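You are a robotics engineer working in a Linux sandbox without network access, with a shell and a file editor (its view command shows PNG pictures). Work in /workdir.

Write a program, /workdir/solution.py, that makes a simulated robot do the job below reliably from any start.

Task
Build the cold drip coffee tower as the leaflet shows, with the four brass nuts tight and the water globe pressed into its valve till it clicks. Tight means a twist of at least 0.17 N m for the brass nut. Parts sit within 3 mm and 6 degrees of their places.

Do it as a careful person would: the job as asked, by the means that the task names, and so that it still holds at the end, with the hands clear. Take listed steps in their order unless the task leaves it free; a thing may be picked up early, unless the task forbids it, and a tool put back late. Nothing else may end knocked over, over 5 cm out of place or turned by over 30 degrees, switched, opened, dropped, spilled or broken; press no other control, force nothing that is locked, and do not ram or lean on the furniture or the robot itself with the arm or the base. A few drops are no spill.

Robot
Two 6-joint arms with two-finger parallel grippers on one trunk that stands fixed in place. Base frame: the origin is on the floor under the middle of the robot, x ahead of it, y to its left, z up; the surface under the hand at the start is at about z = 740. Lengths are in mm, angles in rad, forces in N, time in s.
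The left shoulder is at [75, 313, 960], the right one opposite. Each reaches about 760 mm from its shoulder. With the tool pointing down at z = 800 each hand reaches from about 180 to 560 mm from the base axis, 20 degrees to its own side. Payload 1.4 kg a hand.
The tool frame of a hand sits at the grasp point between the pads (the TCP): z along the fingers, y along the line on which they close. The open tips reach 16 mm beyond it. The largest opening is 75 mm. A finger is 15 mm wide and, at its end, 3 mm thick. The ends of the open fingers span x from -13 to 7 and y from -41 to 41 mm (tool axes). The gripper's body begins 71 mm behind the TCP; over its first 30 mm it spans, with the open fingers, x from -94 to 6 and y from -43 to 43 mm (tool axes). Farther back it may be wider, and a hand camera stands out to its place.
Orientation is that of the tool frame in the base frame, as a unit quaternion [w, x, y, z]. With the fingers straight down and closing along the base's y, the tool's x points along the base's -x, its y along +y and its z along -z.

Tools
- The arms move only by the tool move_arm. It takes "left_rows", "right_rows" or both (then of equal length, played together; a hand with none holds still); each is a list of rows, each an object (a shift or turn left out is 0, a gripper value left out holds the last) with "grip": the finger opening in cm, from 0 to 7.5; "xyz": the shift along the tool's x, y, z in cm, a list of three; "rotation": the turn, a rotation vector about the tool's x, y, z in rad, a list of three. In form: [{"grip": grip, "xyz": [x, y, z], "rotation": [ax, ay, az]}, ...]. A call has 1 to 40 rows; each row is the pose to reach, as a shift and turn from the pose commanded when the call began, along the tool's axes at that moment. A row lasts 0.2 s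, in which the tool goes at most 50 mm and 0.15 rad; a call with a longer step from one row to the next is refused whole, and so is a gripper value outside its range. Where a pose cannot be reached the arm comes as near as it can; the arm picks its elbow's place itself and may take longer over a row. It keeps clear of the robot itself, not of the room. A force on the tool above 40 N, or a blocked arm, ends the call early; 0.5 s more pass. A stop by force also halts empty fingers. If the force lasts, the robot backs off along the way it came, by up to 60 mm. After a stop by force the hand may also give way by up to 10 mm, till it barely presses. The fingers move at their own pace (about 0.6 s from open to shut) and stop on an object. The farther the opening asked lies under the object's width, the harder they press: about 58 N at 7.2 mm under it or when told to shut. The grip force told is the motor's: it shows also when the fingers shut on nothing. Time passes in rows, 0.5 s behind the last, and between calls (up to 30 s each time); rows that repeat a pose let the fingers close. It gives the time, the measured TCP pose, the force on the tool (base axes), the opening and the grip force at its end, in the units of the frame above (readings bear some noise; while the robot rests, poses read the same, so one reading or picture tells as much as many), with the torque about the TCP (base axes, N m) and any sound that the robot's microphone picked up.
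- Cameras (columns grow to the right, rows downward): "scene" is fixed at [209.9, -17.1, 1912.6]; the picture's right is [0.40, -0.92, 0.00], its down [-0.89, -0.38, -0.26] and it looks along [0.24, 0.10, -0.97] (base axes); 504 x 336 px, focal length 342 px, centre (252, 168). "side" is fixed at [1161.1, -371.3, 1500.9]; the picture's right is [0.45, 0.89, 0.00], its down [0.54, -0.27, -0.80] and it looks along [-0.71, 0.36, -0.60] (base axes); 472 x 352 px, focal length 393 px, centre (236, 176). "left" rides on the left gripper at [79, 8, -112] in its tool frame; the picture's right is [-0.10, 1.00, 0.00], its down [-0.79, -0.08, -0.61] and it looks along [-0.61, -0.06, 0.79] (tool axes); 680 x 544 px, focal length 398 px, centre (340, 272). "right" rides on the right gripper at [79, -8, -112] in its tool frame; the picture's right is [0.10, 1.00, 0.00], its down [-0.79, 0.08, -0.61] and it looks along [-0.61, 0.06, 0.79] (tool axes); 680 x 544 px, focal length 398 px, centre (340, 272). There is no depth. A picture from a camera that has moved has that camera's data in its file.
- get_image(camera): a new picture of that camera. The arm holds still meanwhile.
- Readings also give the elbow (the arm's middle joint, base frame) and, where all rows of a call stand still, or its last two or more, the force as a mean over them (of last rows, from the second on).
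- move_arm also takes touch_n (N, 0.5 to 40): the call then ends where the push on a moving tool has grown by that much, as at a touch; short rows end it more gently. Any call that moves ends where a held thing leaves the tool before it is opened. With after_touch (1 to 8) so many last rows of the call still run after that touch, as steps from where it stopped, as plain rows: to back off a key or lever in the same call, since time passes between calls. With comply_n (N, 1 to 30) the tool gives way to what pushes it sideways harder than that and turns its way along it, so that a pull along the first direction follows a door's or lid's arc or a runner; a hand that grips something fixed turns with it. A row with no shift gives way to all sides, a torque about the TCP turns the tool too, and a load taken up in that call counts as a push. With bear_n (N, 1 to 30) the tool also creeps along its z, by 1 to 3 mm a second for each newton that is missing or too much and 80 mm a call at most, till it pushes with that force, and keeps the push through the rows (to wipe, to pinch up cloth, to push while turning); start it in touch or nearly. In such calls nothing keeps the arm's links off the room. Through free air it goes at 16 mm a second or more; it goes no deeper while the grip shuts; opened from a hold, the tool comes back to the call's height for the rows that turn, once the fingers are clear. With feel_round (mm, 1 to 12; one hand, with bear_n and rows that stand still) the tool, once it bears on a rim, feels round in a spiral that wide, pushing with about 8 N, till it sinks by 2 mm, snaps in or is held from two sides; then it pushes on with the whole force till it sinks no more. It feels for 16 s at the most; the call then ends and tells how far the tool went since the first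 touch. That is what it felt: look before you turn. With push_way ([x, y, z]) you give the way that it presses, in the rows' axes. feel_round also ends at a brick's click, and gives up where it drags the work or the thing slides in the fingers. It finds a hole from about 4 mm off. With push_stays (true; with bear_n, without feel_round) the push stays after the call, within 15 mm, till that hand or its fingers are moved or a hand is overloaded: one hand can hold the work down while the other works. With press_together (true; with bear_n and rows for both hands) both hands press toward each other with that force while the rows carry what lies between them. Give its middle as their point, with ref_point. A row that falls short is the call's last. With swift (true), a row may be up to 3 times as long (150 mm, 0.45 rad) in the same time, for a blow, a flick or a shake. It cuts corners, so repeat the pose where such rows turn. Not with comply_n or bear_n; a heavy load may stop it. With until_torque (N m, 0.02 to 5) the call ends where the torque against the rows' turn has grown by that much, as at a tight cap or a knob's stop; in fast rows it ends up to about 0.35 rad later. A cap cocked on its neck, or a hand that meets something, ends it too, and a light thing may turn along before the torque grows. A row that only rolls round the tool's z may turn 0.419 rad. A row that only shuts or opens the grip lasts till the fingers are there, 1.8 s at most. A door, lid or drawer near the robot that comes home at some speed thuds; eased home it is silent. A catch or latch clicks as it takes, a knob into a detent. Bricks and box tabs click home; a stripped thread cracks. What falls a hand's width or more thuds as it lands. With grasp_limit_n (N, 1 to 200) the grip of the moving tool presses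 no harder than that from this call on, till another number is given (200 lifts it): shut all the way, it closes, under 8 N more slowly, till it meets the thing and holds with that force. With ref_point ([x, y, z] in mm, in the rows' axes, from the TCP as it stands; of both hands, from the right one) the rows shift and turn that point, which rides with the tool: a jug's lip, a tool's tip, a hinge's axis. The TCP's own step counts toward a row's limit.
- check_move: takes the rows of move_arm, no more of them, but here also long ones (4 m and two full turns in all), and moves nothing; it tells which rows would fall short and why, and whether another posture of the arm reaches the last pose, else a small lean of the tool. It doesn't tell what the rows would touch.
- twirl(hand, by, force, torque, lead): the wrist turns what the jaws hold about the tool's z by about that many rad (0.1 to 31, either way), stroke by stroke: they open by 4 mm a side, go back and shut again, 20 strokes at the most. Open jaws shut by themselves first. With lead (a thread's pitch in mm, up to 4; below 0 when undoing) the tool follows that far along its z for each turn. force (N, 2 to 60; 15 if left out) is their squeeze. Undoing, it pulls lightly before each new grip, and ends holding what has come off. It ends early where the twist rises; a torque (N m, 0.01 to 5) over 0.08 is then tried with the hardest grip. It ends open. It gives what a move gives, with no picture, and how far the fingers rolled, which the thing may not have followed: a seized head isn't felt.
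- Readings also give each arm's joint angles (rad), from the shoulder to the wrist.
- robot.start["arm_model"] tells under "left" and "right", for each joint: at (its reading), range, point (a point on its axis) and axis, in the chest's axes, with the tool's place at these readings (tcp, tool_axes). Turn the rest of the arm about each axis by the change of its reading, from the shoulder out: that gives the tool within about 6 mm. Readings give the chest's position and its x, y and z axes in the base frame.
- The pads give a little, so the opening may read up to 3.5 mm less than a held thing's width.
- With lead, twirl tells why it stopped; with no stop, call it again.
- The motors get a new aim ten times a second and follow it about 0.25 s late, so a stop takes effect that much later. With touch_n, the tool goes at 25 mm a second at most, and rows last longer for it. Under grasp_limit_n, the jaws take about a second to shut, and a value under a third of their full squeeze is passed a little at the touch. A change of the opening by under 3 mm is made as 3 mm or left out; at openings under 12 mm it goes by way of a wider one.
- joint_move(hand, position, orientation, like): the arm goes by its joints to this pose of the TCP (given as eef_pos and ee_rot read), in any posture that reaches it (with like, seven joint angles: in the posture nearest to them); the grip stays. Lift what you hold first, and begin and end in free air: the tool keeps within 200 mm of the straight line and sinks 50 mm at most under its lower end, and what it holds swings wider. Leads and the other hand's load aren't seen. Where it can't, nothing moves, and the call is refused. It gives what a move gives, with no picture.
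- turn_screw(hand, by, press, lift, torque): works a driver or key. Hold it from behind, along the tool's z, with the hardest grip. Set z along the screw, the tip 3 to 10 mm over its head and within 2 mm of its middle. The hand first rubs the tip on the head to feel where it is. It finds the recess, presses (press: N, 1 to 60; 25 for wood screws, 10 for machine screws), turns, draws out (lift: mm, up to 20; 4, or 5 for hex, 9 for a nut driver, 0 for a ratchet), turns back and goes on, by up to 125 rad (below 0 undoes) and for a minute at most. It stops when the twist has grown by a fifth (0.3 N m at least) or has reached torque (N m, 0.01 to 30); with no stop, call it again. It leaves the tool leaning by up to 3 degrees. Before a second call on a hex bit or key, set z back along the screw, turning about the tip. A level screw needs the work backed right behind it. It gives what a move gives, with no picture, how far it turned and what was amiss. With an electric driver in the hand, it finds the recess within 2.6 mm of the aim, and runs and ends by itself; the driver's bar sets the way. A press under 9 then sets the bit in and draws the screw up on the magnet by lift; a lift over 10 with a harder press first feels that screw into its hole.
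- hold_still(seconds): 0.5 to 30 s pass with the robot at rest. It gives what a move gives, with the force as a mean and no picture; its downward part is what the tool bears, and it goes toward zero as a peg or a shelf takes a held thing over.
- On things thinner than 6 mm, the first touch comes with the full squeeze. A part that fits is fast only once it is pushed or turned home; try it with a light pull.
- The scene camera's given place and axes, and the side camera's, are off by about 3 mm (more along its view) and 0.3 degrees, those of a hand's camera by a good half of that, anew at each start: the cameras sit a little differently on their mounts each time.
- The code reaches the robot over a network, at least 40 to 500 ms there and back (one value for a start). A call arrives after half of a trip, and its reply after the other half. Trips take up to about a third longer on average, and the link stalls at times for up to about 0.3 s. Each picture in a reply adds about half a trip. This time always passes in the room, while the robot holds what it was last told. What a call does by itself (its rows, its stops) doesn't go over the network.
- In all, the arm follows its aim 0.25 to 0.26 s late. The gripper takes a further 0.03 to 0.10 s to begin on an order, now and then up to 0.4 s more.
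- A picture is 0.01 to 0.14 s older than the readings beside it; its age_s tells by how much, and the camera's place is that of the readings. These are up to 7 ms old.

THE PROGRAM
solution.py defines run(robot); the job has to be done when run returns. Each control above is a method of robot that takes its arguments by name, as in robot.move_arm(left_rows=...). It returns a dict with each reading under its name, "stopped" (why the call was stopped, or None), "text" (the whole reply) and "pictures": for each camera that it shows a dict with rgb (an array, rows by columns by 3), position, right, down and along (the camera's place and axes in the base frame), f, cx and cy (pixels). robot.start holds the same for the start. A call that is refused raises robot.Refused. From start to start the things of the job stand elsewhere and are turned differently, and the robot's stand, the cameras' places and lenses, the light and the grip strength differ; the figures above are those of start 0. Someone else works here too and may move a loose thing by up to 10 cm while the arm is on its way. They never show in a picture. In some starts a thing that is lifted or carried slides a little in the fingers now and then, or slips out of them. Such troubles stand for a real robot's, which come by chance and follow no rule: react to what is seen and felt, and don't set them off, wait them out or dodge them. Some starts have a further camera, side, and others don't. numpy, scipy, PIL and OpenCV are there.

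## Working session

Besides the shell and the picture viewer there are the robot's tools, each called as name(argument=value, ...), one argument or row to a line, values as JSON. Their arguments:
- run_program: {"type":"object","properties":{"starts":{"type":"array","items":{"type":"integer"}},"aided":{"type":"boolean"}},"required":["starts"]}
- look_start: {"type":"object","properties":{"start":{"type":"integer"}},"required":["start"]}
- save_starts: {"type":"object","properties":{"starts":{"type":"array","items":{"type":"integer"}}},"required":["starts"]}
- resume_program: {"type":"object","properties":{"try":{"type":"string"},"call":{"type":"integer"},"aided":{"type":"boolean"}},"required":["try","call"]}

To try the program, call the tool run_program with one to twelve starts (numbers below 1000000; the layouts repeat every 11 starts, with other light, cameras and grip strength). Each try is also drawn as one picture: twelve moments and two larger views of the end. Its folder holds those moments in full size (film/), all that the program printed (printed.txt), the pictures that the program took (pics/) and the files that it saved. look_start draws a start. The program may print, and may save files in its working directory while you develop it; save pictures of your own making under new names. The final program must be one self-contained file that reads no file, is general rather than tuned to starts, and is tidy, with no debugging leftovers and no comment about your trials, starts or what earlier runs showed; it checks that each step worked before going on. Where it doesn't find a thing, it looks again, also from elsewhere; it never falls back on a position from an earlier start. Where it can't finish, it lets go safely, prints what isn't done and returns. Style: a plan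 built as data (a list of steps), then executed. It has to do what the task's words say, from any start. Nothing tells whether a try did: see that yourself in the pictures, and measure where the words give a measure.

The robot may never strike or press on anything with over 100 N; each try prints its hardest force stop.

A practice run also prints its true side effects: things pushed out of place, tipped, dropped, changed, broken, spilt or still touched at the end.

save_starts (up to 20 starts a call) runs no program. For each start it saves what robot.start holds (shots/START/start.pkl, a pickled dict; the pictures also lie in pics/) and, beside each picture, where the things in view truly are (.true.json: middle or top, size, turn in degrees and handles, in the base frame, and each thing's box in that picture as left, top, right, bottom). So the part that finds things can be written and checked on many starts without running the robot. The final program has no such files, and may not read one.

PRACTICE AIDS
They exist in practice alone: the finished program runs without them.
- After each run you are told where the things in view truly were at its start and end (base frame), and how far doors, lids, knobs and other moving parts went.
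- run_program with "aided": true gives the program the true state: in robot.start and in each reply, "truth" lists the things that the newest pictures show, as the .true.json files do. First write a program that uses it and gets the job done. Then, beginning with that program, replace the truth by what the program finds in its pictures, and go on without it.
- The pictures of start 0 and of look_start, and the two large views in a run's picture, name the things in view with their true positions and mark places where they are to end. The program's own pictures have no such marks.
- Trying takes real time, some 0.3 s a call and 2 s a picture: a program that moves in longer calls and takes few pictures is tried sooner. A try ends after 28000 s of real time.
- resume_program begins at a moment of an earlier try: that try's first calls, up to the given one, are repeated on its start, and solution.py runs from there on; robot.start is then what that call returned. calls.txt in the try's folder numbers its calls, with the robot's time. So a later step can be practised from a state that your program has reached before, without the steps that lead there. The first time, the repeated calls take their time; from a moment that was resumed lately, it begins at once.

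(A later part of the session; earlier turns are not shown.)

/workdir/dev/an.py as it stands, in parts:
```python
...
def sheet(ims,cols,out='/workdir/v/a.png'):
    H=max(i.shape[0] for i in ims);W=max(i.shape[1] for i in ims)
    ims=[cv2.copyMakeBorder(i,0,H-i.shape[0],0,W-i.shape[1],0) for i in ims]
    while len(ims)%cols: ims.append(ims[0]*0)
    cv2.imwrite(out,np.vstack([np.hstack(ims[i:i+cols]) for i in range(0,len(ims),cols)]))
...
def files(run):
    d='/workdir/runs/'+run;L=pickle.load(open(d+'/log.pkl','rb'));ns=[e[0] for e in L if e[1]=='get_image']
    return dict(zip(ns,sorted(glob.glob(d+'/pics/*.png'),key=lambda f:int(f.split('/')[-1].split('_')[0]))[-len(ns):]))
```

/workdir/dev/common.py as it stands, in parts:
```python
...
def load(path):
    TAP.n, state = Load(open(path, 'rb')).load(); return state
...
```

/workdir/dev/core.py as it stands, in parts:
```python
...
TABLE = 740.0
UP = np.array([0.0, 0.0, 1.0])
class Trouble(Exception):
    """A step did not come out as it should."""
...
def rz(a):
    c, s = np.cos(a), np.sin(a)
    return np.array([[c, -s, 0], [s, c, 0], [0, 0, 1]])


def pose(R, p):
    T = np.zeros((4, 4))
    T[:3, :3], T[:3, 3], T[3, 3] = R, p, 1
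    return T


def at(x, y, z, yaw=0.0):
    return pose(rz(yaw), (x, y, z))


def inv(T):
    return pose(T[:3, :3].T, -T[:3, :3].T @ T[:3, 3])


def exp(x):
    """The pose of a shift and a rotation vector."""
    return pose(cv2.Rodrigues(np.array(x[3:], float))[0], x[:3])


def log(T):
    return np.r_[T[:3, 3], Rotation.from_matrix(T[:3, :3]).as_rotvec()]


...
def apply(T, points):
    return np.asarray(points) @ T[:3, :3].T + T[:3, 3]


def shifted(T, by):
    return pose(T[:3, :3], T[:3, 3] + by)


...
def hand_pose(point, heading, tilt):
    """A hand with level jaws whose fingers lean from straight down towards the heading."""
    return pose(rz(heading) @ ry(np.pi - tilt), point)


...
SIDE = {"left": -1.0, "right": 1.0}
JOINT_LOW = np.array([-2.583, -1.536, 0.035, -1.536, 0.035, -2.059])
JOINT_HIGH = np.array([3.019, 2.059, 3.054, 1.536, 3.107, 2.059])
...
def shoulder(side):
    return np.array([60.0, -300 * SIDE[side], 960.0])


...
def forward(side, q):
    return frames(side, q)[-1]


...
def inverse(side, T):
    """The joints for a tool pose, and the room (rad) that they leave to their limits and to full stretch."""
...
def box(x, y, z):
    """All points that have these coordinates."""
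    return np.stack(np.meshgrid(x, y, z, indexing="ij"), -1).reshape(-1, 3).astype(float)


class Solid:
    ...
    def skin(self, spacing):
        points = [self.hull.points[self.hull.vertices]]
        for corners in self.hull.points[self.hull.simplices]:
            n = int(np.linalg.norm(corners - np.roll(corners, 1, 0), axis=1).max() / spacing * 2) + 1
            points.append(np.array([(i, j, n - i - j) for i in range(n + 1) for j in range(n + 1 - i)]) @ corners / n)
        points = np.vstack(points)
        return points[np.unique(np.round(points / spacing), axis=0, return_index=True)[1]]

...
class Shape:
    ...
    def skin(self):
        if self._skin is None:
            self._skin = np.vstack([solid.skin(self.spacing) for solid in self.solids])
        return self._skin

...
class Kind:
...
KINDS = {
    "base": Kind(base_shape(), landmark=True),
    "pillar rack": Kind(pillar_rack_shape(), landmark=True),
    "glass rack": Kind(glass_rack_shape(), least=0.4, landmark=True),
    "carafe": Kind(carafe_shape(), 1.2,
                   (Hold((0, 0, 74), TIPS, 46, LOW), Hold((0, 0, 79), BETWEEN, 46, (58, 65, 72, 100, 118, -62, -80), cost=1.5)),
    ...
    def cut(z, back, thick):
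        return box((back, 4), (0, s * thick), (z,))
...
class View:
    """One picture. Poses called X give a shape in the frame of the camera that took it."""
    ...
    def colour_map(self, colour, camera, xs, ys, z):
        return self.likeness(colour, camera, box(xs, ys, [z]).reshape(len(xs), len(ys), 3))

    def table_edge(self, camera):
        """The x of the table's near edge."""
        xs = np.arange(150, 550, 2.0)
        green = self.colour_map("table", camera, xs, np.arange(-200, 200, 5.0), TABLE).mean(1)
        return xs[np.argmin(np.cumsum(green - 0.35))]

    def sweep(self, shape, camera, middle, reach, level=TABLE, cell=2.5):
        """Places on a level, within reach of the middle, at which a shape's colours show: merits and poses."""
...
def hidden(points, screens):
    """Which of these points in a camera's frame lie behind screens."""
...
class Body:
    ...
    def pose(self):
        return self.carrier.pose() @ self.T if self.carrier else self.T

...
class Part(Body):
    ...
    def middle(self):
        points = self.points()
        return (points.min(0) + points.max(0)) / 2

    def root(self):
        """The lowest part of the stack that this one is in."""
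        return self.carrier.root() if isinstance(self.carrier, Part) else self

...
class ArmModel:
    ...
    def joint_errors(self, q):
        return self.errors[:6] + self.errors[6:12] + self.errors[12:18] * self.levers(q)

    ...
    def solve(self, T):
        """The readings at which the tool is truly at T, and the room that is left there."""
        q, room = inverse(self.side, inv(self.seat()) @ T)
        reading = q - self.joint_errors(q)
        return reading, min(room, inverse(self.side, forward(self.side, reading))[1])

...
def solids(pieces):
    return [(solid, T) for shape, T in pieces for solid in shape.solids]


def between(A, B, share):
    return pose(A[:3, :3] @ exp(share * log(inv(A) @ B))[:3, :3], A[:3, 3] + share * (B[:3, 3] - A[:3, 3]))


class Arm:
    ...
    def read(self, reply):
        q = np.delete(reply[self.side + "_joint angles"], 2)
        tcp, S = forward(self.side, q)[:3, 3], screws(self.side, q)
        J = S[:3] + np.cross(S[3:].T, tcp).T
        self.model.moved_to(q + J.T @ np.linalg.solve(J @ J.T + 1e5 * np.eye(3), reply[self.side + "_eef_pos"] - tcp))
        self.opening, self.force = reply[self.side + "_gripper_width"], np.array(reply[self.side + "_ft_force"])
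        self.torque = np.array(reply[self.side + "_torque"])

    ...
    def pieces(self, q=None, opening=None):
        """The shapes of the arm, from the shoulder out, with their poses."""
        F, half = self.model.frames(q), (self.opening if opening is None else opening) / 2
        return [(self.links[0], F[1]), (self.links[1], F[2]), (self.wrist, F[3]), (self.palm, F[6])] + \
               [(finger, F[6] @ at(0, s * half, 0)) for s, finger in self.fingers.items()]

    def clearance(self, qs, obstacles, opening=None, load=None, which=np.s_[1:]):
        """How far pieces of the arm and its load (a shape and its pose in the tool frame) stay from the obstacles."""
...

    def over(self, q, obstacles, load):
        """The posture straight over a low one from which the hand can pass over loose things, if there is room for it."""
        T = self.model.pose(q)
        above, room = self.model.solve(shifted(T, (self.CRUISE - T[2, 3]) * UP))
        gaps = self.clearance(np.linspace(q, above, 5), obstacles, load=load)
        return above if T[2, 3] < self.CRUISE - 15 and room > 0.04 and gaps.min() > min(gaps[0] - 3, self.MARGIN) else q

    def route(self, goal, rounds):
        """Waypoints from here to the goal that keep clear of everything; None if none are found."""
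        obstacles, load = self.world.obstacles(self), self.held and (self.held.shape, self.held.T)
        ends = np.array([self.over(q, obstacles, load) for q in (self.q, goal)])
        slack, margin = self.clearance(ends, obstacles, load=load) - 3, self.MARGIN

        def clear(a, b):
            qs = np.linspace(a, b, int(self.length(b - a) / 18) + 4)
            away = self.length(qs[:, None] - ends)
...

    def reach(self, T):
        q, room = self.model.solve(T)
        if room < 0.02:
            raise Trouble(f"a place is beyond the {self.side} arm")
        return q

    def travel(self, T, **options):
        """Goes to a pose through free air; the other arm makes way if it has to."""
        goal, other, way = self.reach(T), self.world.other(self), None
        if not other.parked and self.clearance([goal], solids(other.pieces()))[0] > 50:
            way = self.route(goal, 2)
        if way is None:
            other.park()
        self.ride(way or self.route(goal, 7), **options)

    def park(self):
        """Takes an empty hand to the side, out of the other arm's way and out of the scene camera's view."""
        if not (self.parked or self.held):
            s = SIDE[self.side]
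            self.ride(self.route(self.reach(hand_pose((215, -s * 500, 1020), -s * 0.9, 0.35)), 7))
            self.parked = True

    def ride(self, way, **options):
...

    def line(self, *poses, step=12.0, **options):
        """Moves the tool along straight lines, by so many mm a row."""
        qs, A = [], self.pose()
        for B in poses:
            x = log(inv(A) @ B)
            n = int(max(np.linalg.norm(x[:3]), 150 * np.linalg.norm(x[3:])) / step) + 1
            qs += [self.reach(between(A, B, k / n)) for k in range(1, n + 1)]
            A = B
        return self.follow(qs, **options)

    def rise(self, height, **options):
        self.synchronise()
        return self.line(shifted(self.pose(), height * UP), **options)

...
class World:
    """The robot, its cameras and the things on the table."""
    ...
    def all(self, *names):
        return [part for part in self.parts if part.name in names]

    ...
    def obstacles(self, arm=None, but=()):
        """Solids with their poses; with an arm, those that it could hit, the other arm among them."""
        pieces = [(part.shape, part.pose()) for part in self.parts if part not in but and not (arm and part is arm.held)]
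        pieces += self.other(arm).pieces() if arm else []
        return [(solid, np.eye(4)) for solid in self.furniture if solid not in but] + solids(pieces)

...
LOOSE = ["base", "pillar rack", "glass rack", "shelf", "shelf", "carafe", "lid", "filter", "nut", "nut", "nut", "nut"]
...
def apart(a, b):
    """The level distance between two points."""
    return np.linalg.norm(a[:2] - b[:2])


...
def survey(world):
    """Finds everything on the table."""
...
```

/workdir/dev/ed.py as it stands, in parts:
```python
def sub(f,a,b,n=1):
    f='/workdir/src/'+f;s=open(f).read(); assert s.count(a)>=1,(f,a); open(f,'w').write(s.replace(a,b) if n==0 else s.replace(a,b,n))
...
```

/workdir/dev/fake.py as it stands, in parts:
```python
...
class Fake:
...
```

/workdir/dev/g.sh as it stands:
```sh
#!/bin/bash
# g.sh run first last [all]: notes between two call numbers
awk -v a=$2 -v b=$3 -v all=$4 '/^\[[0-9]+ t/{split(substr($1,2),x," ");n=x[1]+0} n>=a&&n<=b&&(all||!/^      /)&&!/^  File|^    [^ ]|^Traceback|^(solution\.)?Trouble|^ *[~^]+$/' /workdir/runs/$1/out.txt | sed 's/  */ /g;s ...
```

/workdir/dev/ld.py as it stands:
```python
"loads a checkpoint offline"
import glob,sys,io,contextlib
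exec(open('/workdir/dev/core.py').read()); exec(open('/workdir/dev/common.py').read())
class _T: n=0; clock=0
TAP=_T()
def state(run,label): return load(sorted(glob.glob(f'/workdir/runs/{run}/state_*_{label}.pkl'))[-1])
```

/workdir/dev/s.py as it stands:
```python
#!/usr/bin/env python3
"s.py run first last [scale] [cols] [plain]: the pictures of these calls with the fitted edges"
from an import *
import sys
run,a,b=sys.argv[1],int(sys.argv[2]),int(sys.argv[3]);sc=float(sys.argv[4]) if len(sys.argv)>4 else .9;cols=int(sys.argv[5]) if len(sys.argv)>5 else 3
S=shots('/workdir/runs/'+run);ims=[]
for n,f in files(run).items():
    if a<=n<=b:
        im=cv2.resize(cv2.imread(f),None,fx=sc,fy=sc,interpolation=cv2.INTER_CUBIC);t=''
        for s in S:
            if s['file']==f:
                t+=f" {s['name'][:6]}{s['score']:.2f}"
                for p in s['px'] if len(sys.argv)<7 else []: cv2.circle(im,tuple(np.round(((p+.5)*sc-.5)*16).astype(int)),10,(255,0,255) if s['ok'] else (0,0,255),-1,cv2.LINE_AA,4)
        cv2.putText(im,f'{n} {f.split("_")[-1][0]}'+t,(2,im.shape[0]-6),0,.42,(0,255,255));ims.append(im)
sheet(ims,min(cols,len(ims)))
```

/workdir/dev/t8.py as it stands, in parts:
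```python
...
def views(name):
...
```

```bash
cd /workdir/dev; ls ../runs/029_start58 ../runs/029_start58/film | grep -v state_ | tr '\n' ' '; export OMP_NUM_THREADS=1; python3 - <<'E'
from an import *
F=files('029_start58')
sc=[(n,f) for n,f in F.items() if 'scene' in f]
print([n for n,f in sc])
ims=[]
for n,f in [x for x in sc if x[0]>170][:15]+sc[-1:]:
    im=cv2.resize(cv2.imread(f)[40:300,110:430],None,fx=1.1,fy=1.1);cv2.putText(im,str(n),(2,14),0,.5,(0,255,255));ims.append(im)
sheet(ims,4)
E
```

```text
../runs/029_start58: calls.txt film film.png log.pkl out.txt pics printed.txt shots.pkl solution.py  ../runs/029_start58/film: 00_0s.png 01_64s.png 02_150s.png 03_353s.png 04_568s.png 05_722s.png 06_921s.png 07_1126s.png 08_1318s.png 09_1334s.png 10_1340s.png 11_1351s.png [5, 6, 25, 26, 27, 54, 80, 109, 135, 173, 201, 231, 259, 288, 313, 344, 377, 404, 435, 462, 495, 524, 548, 576, 582, 612, 617, 622, 627, 632, 637, 642, 647, 652]
```

View /workdir/v/a.png

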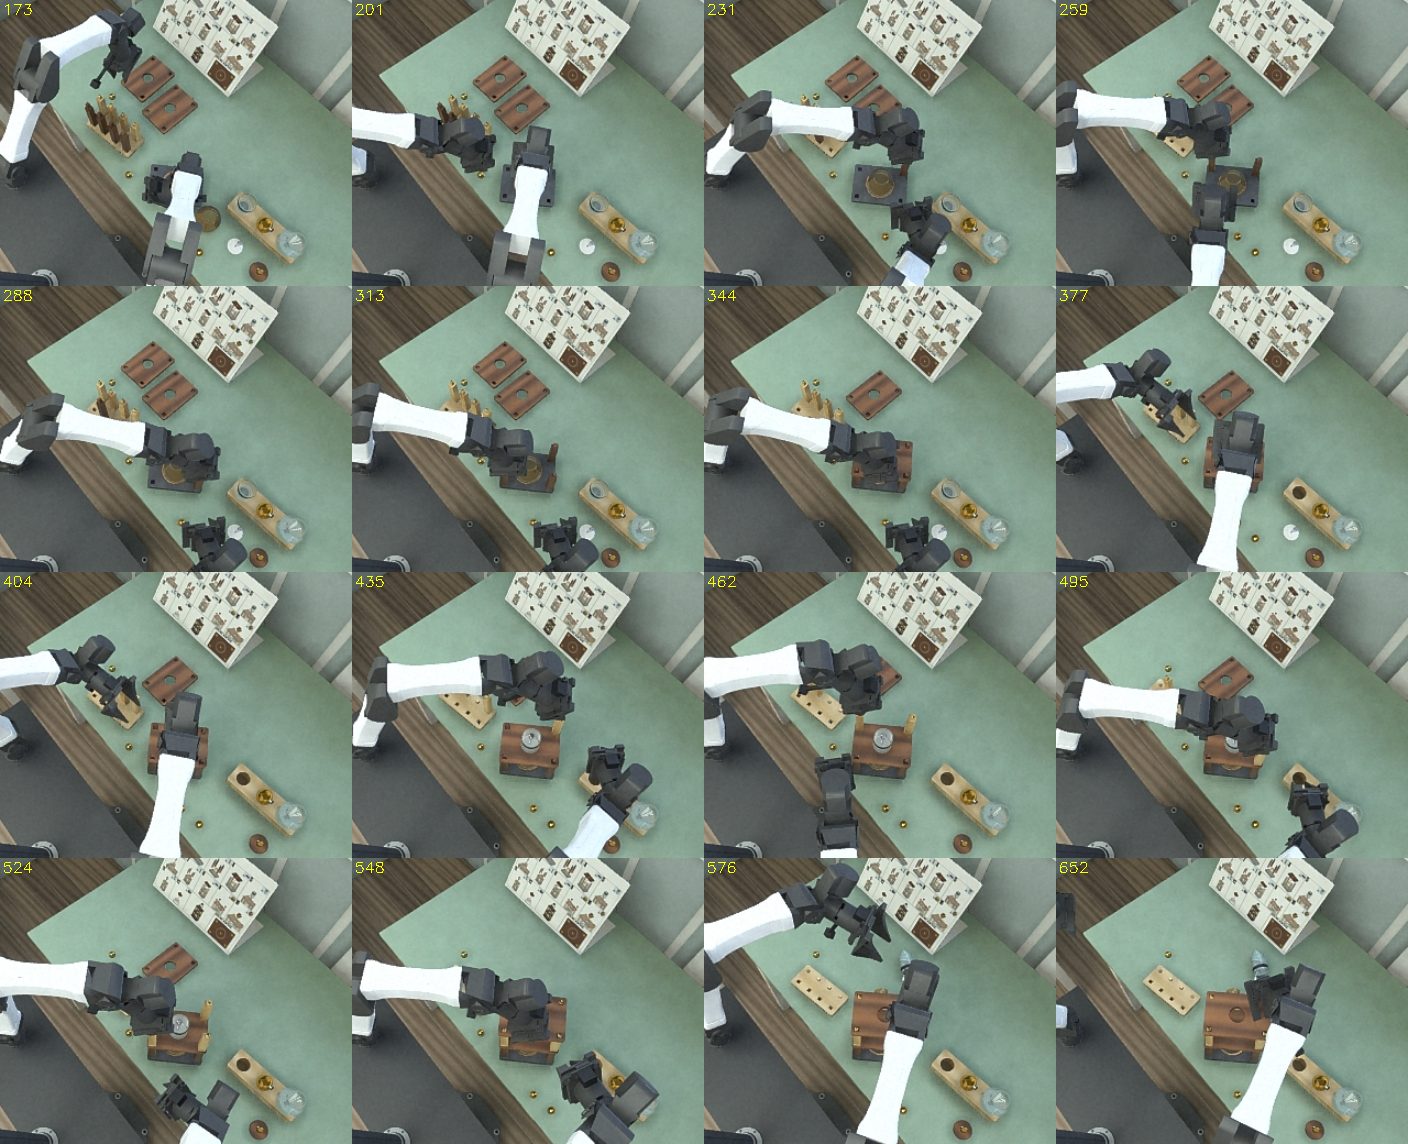

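```bash
cd /workdir/dev; export OMP_NUM_THREADS=1; bash g.sh 029_start58 548 579 | cut -c1-140; python3 - <<'E'
import pickle,numpy as np
np.set_printoptions(precision=1,suppress=True,linewidth=200)
L=pickle.load(open('/workdir/runs/029_start58/log.pkl','rb'))
for n,name,k,r in L:
    if 548<=n<=576 and name!='get_image':
        side=[s for s in('left','right') if s+'_rows' in k or k.get('hand')==s][0]
        print(n,name,side,len(k.get(side+'_rows',[])),round(r['clock'],1),np.array(r[side+'_eef_pos']),np.array(r[side+'_ft_force']),r[side+'_gripper_width'],r.get('heard',''),r['stopped'])
E
python3 s.py 029_start58 556 577 0.5 4
```

```text
[548 t1171] fit nut right 0.57 44.0 [-4.88 -4.88 17.72] 24 0.0
[554 t1195] pick miss [-2.22 1. -0.41] [-0.15 -0.58 0.12]
[556 t1199] closed 22.2 [0.01 0.33 -0.02] [0.11 -0.21 0.03]
[557 t1201] lifted 22.2 [1.9 2.3 -2.7]
[567 t1224] aligned [-0.27 0.72 3.36]
[569 t1229] gap [1.05 0.44 2.65] 0 [5.7 3.4 2.8]
[570 t1231] gap [2.17 0.17 1.99] 0 [-2.5 -1.1 -1.9]
[571 t1234] gap [1.33 2.23 2.25] end [7.4 4.1 5.4]
[574 t1235] not home? [-2. 0.01 3.29]
nut 1: the nut does not go home
<run_path>.Trouble: the nut does not go home
[579 t1237] MISHAP
549 move_arm left 28 1180.6 [ 221.   502.5 1024.8] [2.9 1.3 1.6] 57.8 thud None
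550 move_arm right 37 1191.2 [333.8 121.5 778.6] [0.2 1.2 1.4] 37.6  None
552 move_arm right 2 1192.6 [333.8 120.  776.4] [-2.3 -4.5  1.8] 37.6  None
554 move_arm right 7 1194.9 [336.4 121.7 757.9] [-2.8 -3.   2.6] 37.6  None
555 move_arm right 10 1197.5 [335.9 120.1 756. ] [-1.5 -1.1 -0.3] 37.6  None
556 move_arm right 3 1198.8 [335.8 120.4 756.1] [-1.4 -2.  -0.3] 22.2  None
557 move_arm right 6 1200.6 [336.  120.5 774.4] [ 1.9  2.3 -2.7] 22.2  None
558 move_arm right 27 1207.7 [ 507.   -29.2 1053.6] [-4.3 -2.8 -3.2] 22.2  None
559 move_arm left 25 1213.7 [ 509.9  114.7 1116.6] [-6.   0.7 -2.4] 57.8  None
562 move_arm right 3 1215.7 [ 507.6  -27.6 1043.5] [6.1 2.5 2.7] 22.2  None
563 move_arm right 10 1218.3 [ 507.7  -27.6 1045.7] [3.3 3.  2.3] 22.2  None
564 move_arm right 10 1221.0 [ 505.7  -29.8 1042.5] [-0.2 -1.1 -1.5] 22.2  None
565 move_arm right 10 1223.6 [ 507.9  -27.3 1050.6] [-4.4 -3.9 -3.1] 22.2  None
568 move_arm right 10 1227.1 [ 508.3  -28.3 1048.1] [-2.6 -0.9 -2.5] 22.2  None
569 move_arm right 5 1228.7 [ 509.1  -27.5 1041.5] [5.7 3.4 2.8] 22.2  None
570 move_arm right 10 1231.3 [ 510.2  -27.7 1040.8] [-2.5 -1.1 -1.9] 22.2  None
571 move_arm right 10 1233.9 [ 509.4  -25.8 1040.9] [7.4 4.1 5.4] 22.2  None
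572 move_arm right 2 1235.0 [ 510.7  -25.8 1041.2] [1.1 1.2 0.5] 22.2  None
575 move_arm right 4 1237.1 [ 511.8  -26.5 1053.9] [-5.1 -1.  -2.7] 22.2  None
```

View /workdir/v/a.png

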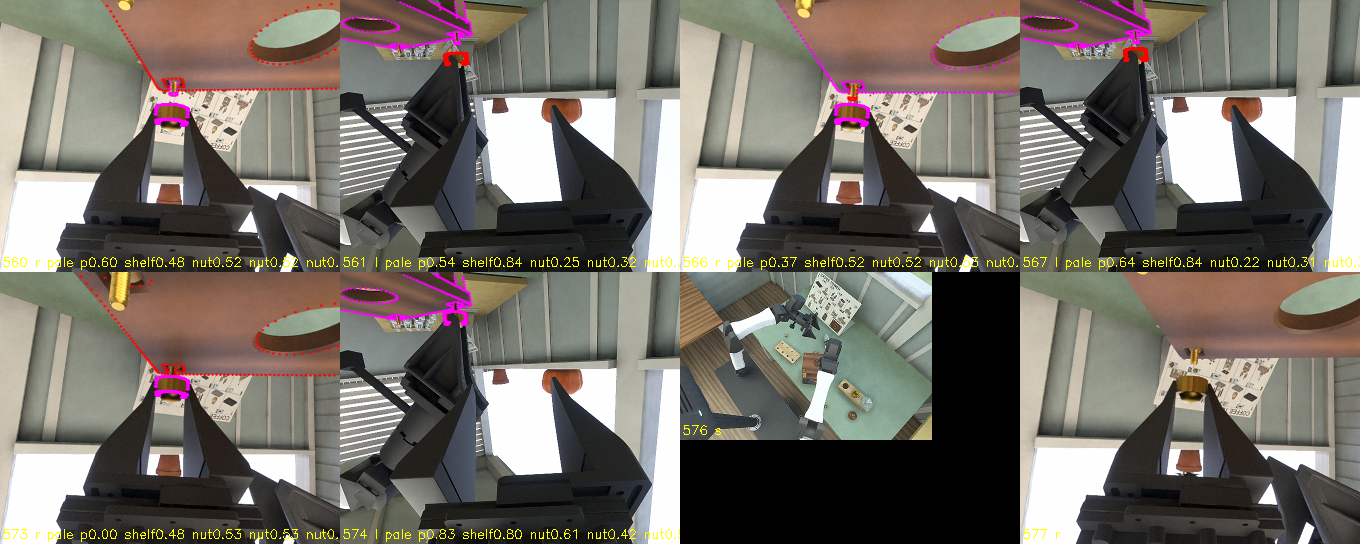

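```bash
cd /workdir/dev; export OMP_NUM_THREADS=1; cat > path.py <<'E'
"path.py run label call: clearance of each arm piece along the rows of a call, from the checkpoint before it"
exec(open('ld.py').read())
run,label,call=sys.argv[1],sys.argv[2],int(sys.argv[3])
w,done=state(run,label);L=pickle.load(open(f'/workdir/runs/{run}/log.pkl','rb'))
n,name,k,r=[e for e in L if e[0]==call][0];side=[s for s in SIDE if s+'_rows' in k][0];arm=w.arms[side]
C=forward(side,arm.command);base=w.all('base')[0].pose()
print('start',arm.pose()[:3,3],'cmd-q',arm.command-arm.q)
tower=[p for p in w.parts if p.root().name=='base']
for row in k[side+'_rows'][:int(sys.argv[4])]:
    q=inverse(side,C@exp(np.r_[np.array(row['xyz'])*10,row['rotation']]))[0]
    T=arm.model.pose(q);out=[]
    for i in range(1,6):
        d=[arm.clearance([q],solids([(p.shape,p.pose())]),which=np.s_[i:i+1])[0] for p in tower];out.append(f'{min(d):.0f}{tower[np.argmin(d)].name[:2]}')
    print(T[:3,3].round(),apply(inv(base),apply(T,(0,0,16))).round(),round(np.degrees(np.arccos(-T[2,2]))),out)
E
python3 path.py 029_start58 upper_shelf 549 14; python3 - <<'E'
import pickle,numpy as np,glob
np.set_printoptions(precision=1,suppress=True,linewidth=200)
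L=pickle.load(open('/workdir/runs/029_start58/log.pkl','rb'))
for n,name,k,r in L:
    if 541<=n<=549 and name!='get_image':
        side=[s for s in('left','right') if s+'_rows' in k or k.get('hand')==s][0]
        print(n,name,side,len(k.get(side+'_rows',[])),round(r['clock'],1),np.array(r[side+'_eef_pos']),np.array(r[side+'_ft_force']),r[side+'_gripper_width'],r.get('heard',''),r['stopped'])
for f in sorted(glob.glob('/workdir/runs/02[69]_start*/log.pkl')):
    print(f[14:25],[(n,r['heard']) for n,name,k,r in pickle.load(open(f,'rb')) if r.get('heard') and 'click' not in r['heard'] and 'snap' not in r['heard']])
E
python3 s.py 029_start58 546 548 0.6 3
```

```text
start [ 391.9   -21.31 1036.8 ] cmd-q [ 0.    0.02 -0.03  0.02 -0.   -0.  ]
[ 393.  -14. 1041.] [ -2. -34. 288.] 37 ['60ba', '60ba', '59pa', '10sh', '11sh']
[ 399.   -2. 1041.] [ -6. -21. 288.] 36 ['60ba', '60ba', '59pa', '11sh', '11sh']
[ 408.   17. 1041.] [-14.  -0. 289.] 36 ['60ba', '60ba', '60ba', '11sh', '11sh']
[ 419.   44. 1042.] [-26.  27. 290.] 35 ['60ba', '60ba', '60ba', '12sh', '12sh']
[ 430.   78. 1043.] [-44.  58. 290.] 35 ['60ba', '60ba', '60ba', '23sh', '13sh']
[ 438.  117. 1043.] [-67.  93. 291.] 34 ['60ba', '60ba', '60ba', '54sh', '11pa']
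[ 441.  140. 1044.] [-81. 111. 291.] 33 ['60ba', '60ba', '60ba', '60ba', '17sh']
[ 443.  162. 1044.] [-96. 128. 291.] 33 ['60ba', '60ba', '60ba', '60ba', '31sh']
[ 444.  186. 1044.] [-113.  145.  291.] 32 ['60ba', '60ba', '60ba', '60ba', '47pa']
[ 443.  209. 1044.] [-131.  161.  290.] 32 ['60ba', '60ba', '60ba', '60ba', '60ba']
[ 440.  233. 1043.] [-151.  176.  290.] 31 ['60ba', '60ba', '60ba', '60ba', '60ba']
[ 436.  257. 1043.] [-172.  190.  290.] 31 ['60ba', '60ba', '60ba', '60ba', '60ba']
[ 430.  281. 1043.] [-193.  202.  289.] 30 ['60ba', '60ba', '60ba', '60ba', '60ba']
[ 423.  304. 1042.] [-216.  213.  289.] 29 ['60ba', '60ba', '60ba', '60ba', '60ba']
541 move_arm left 9 1165.0 [ 395.4  -30.6 1029.5] [ 3.9 -4.7  1.6] 40.7  None
542 move_arm left 10 1167.7 [ 394.   -29.6 1028.4] [ 3.2 -2.9  2. ] 40.7  None
543 move_arm left 2 1168.7 [ 394.3  -29.5 1029. ] [ 2.3 -1.2  0.8] 40.7  None
544 move_arm left 3 1169.9 [ 394.   -29.4 1028.5] [-0.7  0.1  0.1] 57.8  None
545 move_arm left 4 1171.3 [ 394.2  -28.9 1040.6] [-5.   3.4 -3.5] 57.8  None
549 move_arm left 28 1180.6 [ 221.   502.5 1024.8] [2.9 1.3 1.6] 57.8 thud None
026_start24 [(410, 'thud')]
026_start25 []
026_start26 []
026_start27 []
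026_start28 []
026_start29 []
026_start30 []
026_start31 []
026_start32 []
026_start33 []
026_start34 []
026_start35 []
029_start48 []
029_start49 []
029_start50 []
029_start51 []
029_start52 []
029_start53 []
029_start54 []
029_start55 []
029_start56 []
029_start57 []
029_start58 [(549, 'thud')]
029_start59 []
```

View /workdir/v/a.png

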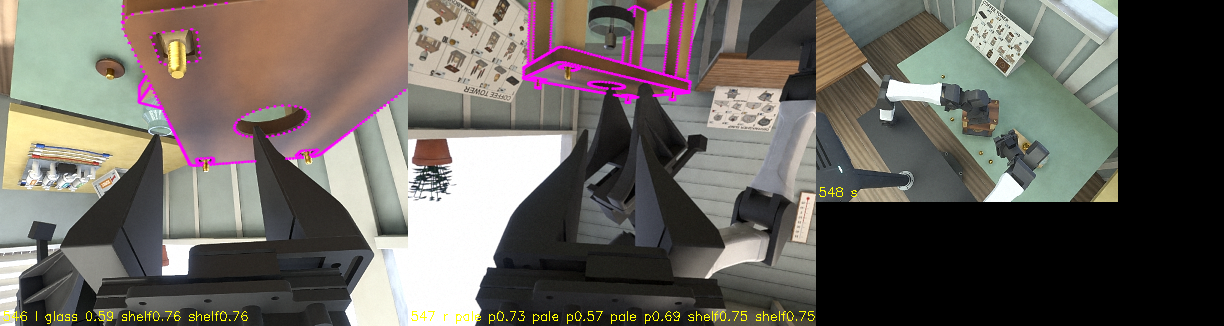

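```bash
cd /workdir/dev; cat ed.py; cat build.py; export OMP_NUM_THREADS=1; cat > t20.py <<'E'
"survey on saved starts, start pictures only"
import sys,core
from fake import *
core.note=lambda *a:0
core.World.park=lambda w:0
core.face=lambda *a,**k:False
Fake.get_image=lambda s,camera:dict(pictures={camera:s.start['pictures'][camera]})
for st in range(int(sys.argv[1]),int(sys.argv[2])):
    R=Fake(st)
    if len(sys.argv)>3: R.start['pictures'].pop('side')
    w=World(R);out=[]
    T={}
    for f in sorted(glob.glob(f'/workdir/shots/{st}/pics/*.true.json')):
        for t in json.load(open(f))['things']: T[(t['name'],tuple(np.round(t['centre'],-1)))]=t
    try: survey(w)
    except Trouble as e: out.append(str(e))
    for p in w.parts:
        if p.carrier is None and 'rack' not in p.name:
            c=[t['centre'] for t in T.values() if p.name in t['name']]
            d=min((apart(np.array(x),p.middle()) for x in c),default=None)
            if d is not None and d>12 and not(p.name in('nut','shelf') and len(c)<{'nut':4,'shelf':2}[p.name]): out.append(f'{p.name} {d:.0f}')
    rid={n:[np.array(t['centre']) for t in T.values() if n.split()[-1] in t['name']] for n in('dark pillar','cup','valve')}
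    for n in rid:
        for p in w.all(n)[:1]:
            if rid[n] and min(apart(x,p.middle()) for x in rid[n])>12: out.append(f'{n} {min(apart(x,p.middle()) for x in rid[n]):.0f}')
    print(st,st%11,w.edge,out,flush=True)
E
(python3 t20.py 1000 1050 > /tmp/t20a.txt 2>&1 &) ; python3 t20.py 1050 1100 > /tmp/t20b.txt 2>&1; sleep 5; cat /tmp/t20a.txt /tmp/t20b.txt | grep -v '\[\]'; cat /tmp/t20a.txt /tmp/t20b.txt | awk '{a[$2]=a[$2]" "$3} END{for(k in a)print k,a[k]}'
```

```text
def sub(f,a,b,n=1):
    f='/workdir/src/'+f;s=open(f).read(); assert s.count(a)>=1,(f,a); open(f,'w').write(s.replace(a,b) if n==0 else s.replace(a,b,n))
def cut(f,a,b,new):
    "replaces from a up to (not including) b; b=None: to the end"
    f='/workdir/src/'+f;s=open(f).read();i=s.index(a);j=s.index(b,i+1) if b else len(s);open(f,'w').write(s[:i]+new+s[j:])
#!/usr/bin/env python3
"build.py [tail.py]: src/*.py -> dev/core.py ; solution.py = core + dev tail, or the final file"
import glob,sys,re
src=''.join(open(f).read() for f in sorted(glob.glob('/workdir/src/*.py')))
open('/workdir/dev/core.py','w').write(src)
clean=re.sub(r'\n# dbg\{.*?# \}dbg\n','\n',src,flags=re.S)
clean=''.join(l for l in clean.splitlines(True) if not re.match(r'\s*(note|report|keep|mishap)\(',l) and not l.rstrip().endswith('# dbg'))
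clean=re.sub(r'\n{4,}','\n\n\n',clean).rstrip()+'\n'
compile(clean,'final','exec');open('/workdir/dev/final.py','w').write(clean)
if len(sys.argv)>1:
    open('/workdir/solution.py','w').write(clean if sys.argv[1]=='final' else src.rstrip()+'\n\n\n'+''.join(open(f).read() for f in sys.argv[1:]))
1001 0 298.0 ['base 24', 'shelf 18', 'shelf 19', 'lid 22', 'filter 21', 'dark pillar 17', 'cup 20', 'valve 19']
1003 2 296.0 ['shelf 12', 'dark pillar 15']
1007 6 296.0 ['dark pillar 666']
1008 7 296.0 ['base 14', 'carafe 214', 'lid 18', 'filter 777', 'cup 38', 'valve 16']
1011 10 290.0 ['dark pillar 164']
1012 0 298.0 ['carafe 13', 'lid 13', 'filter 12']
1017 5 292.0 ['dark pillar 491']
1018 6 280.0 ['shelf 73']
1019 7 286.0 ['cup 12']
1021 9 292.0 ['filter 828']
1022 10 None ['a lid is nowhere to be seen', 'filter 848', 'carafe 162']
1023 0 300.0 ['dark pillar 163']
1026 3 None ['a carafe is nowhere to be seen']
1027 4 296.0 ['carafe 13', 'lid 14', 'filter 15', 'dark pillar 12', 'cup 13']
1028 5 288.0 ['base 30', 'shelf 27', 'shelf 28', 'carafe 31', 'lid 34', 'filter 32', 'dark pillar 786', 'cup 27', 'valve 29']
1030 7 288.0 ['carafe 465']
1032 9 300.0 ['lid 13', 'cup 12', 'valve 14']
1034 0 294.0 ['dark pillar 14']
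1036 2 294.0 ['filter 801', 'valve 12']
1040 6 288.0 ['dark pillar 703']
1047 2 306.0 ['base 12', 'lid 14', 'filter 14', 'cup 13', 'valve 13']
1048 3 292.0 ['carafe 517', 'dark pillar 12']
1049 4 284.0 ['carafe 357']
1050 5 286.0 ['filter 536']
1051 6 None ['a glass rack is nowhere to be seen', 'base 14', 'shelf 13', 'shelf 13', 'carafe 14', 'lid 17', 'filter 15', 'dark pillar 515']
1052 7 290.0 ['dark pillar 14']
1057 1 288.0 ['carafe 216', 'filter 830']
1058 2 288.0 ['base 21', 'shelf 23', 'shelf 22', 'carafe 22', 'lid 24', 'filter 22', 'dark pillar 151', 'cup 20', 'valve 22']
1059 3 None ['a lid is nowhere to be seen', 'carafe 193']
1060 4 None ['a lid is nowhere to be seen', 'carafe 180']
1061 5 286.0 ['shelf 75', 'dark pillar 12']
1062 6 288.0 ['carafe 289']
1063 7 288.0 ['shelf 116', 'carafe 12', 'dark pillar 18']
1065 9 288.0 ['filter 834']
1066 10 290.0 ['filter 846']
1067 0 288.0 ['shelf 74', 'dark pillar 101']
1069 2 None ['a glass rack is nowhere to be seen', 'base 15', 'shelf 15', 'shelf 16', 'carafe 17', 'lid 16', 'filter 16', 'dark pillar 401']
1070 3 310.0 ['base 13', 'shelf 13', 'shelf 12', 'carafe 12', 'lid 15', 'filter 14', 'dark pillar 17', 'cup 13', 'valve 14']
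1071 4 296.0 ['dark pillar 142']
1072 5 286.0 ['shelf 75']
1074 7 288.0 ['dark pillar 19']
1075 8 376.0 ['shelf 12', 'cup 12', 'valve 14']
1077 10 288.0 ['dark pillar 14']
1078 0 298.0 ['base 23', 'shelf 23', 'shelf 25', 'carafe 264', 'lid 21', 'filter 22', 'dark pillar 20', 'cup 22', 'valve 22']
1081 3 None ['a lid is nowhere to be seen', 'carafe 198']
1083 5 302.0 ['base 14', 'shelf 15', 'shelf 14', 'lid 12', 'dark pillar 20', 'cup 12', 'valve 12']
1085 7 296.0 ['dark pillar 14']
1088 10 294.0 ['dark pillar 17']
1091 2 294.0 ['shelf 12', 'dark pillar 178']
1093 4 None ['a lid is nowhere to be seen', 'carafe 185']
1094 5 290.0 ['dark pillar 159']
0  298.0 298.0 300.0 294.0 290.0 292.0 288.0 298.0 292.0
1  296.0 296.0 290.0 278.0 294.0 288.0 294.0 288.0 294.0
2  296.0 292.0 372.0 294.0 306.0 288.0 None 296.0 294.0
3  292.0 304.0 None 292.0 292.0 None 310.0 None 292.0
4  294.0 296.0 296.0 282.0 284.0 None 296.0 288.0 None
5  288.0 292.0 288.0 294.0 286.0 286.0 286.0 302.0 290.0
6  296.0 280.0 288.0 288.0 None 288.0 288.0 290.0 296.0
7  296.0 286.0 288.0 296.0 290.0 288.0 288.0 296.0 294.0
8  380.0 386.0 388.0 390.0 394.0 392.0 376.0 396.0 392.0
9  294.0 292.0 300.0 300.0 286.0 288.0 290.0 300.0 284.0
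10  300.0 290.0 None 284.0 292.0 292.0 290.0 288.0 294.0 284.0
```

```bash
cd /workdir/dev; export OMP_NUM_THREADS=1; cat > t21.py <<'E'
"merits of true and false candidates"
import sys,core
from fake import *
TR={}
for st in range(1000,1100):
    for f in glob.glob(f'/workdir/shots/{st}/pics/*.true.json'):
        for t in json.load(open(f))['things']: TR.setdefault(st,{})[(t['name'],tuple(np.round(t['centre'],-1)))]=np.array(t['centre'])
out=[]
for st in range(int(sys.argv[1]),int(sys.argv[2])):
    R=Fake(st);w=World(R)
    arms=solids(p for a in w.arms.values() for p in a.pieces())
    for cam in('scene','side'):
        v,eye=w.views[cam],w.cameras[cam].pose();scr=[(s,inv(eye)@T) for s,T in arms]
        for name in set(LOOSE):
            key={'pillar rack':'pillar','glass rack':'valve'}.get(name,name)
            c=[x for (n,_),x in TR[st].items() if key in n]
            if name=='pillar rack': c=[np.mean(c,0)] if len(c)==8 else []
            for m,T in v.sweep(KINDS[name].shape,eye,(570,0),(310,580)):
                d=min((apart(x,T[:3,3]) for x in c),default=-1)
                pts=apply(inv(eye)@T,KINDS[name].shape.paints[0][1])
                out.append((st,cam,name,m,d,hidden(pts,scr).mean(),T[:3,3]))
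pickle.dump(out,open(f'/tmp/t21_{sys.argv[1]}.pkl','wb'))
E
(python3 t21.py 1000 1050 &) ; python3 t21.py 1050 1100; sleep 8; python3 - <<'E'
import pickle,numpy as np
np.set_printoptions(precision=2,suppress=True,linewidth=200)
O=pickle.load(open('/tmp/t21_1000.pkl','rb'))+pickle.load(open('/tmp/t21_1050.pkl','rb'))
for cam in('scene','side'):
  for name in sorted({o[2] for o in O}):
    t={};f={};fh=0
    for st,c,n,m,d,h,p in O:
        if c==cam and n==name and d>=0:
            if d<40: t[st]=max(t.get(st,0),m)
            elif h>0.3: fh+=1
            else: f[st]=max(f.get(st,0),m)
    P=lambda x,q:np.percentile(list(x.values()),q) if x else ''
    print(cam,name,'true',len(t),P(t,[0,5,25,50]),'false',len(f),P(f,[50,90,100]),'hidden',fh,'beats',sum(f[s]>t.get(s,0) for s in f))
E
```

```text
scene base true 100 [0.68 0.78 0.97 0.98] false 98 [0.74 0.77 0.79] hidden 209 beats 1
scene carafe true 86 [0.62 0.72 0.82 0.9 ] false 100 [0.65 0.69 0.76] hidden 0 beats 16
scene filter true 92 [0.65 0.94 0.96 0.97] false 92 [0.65 0.7  0.75] hidden 18 beats 8
scene glass rack true 99 [0.69 0.8  0.84 0.87] false 33 [0.62 0.64 0.65] hidden 0 beats 0
scene lid true 97 [0.77 0.85 0.94 0.97] false 98 [0.63 0.64 0.65] hidden 2 beats 3
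scene nut true 0  false 0  hidden 0 beats 0
scene pillar rack true 92 [0.61 0.63 0.74 0.8 ] false 92 [0.67 0.71 0.75] hidden 9 beats 12
scene shelf true 99 [0.6  0.87 0.91 0.94] false 99 [0.71 0.78 0.82] hidden 1 beats 1
side base true 95 [0.62 0.65 0.73 0.82] false 87 [0.69 0.73 0.76] hidden 28 beats 1
side carafe true 34 [0.61 0.61 0.65 0.67] false 100 [0.74 0.8  0.84] hidden 5 beats 91
side filter true 63 [0.61 0.72 0.91 0.98] false 85 [0.67 0.72 0.8 ] hidden 9 beats 37
side glass rack true 87 [0.6  0.62 0.68 0.72] false 32 [0.64 0.67 0.71] hidden 1 beats 3
side lid true 62 [0.61 0.62 0.76 0.82] false 94 [0.63 0.65 0.67] hidden 0 beats 40
side nut true 0  false 0  hidden 0 beats 0
side pillar rack true 86 [0.6  0.62 0.65 0.7 ] false 75 [0.66 0.72 0.75] hidden 4 beats 21
side shelf true 96 [0.61 0.71 0.81 0.86] false 99 [0.68 0.73 0.77] hidden 2 beats 4
```

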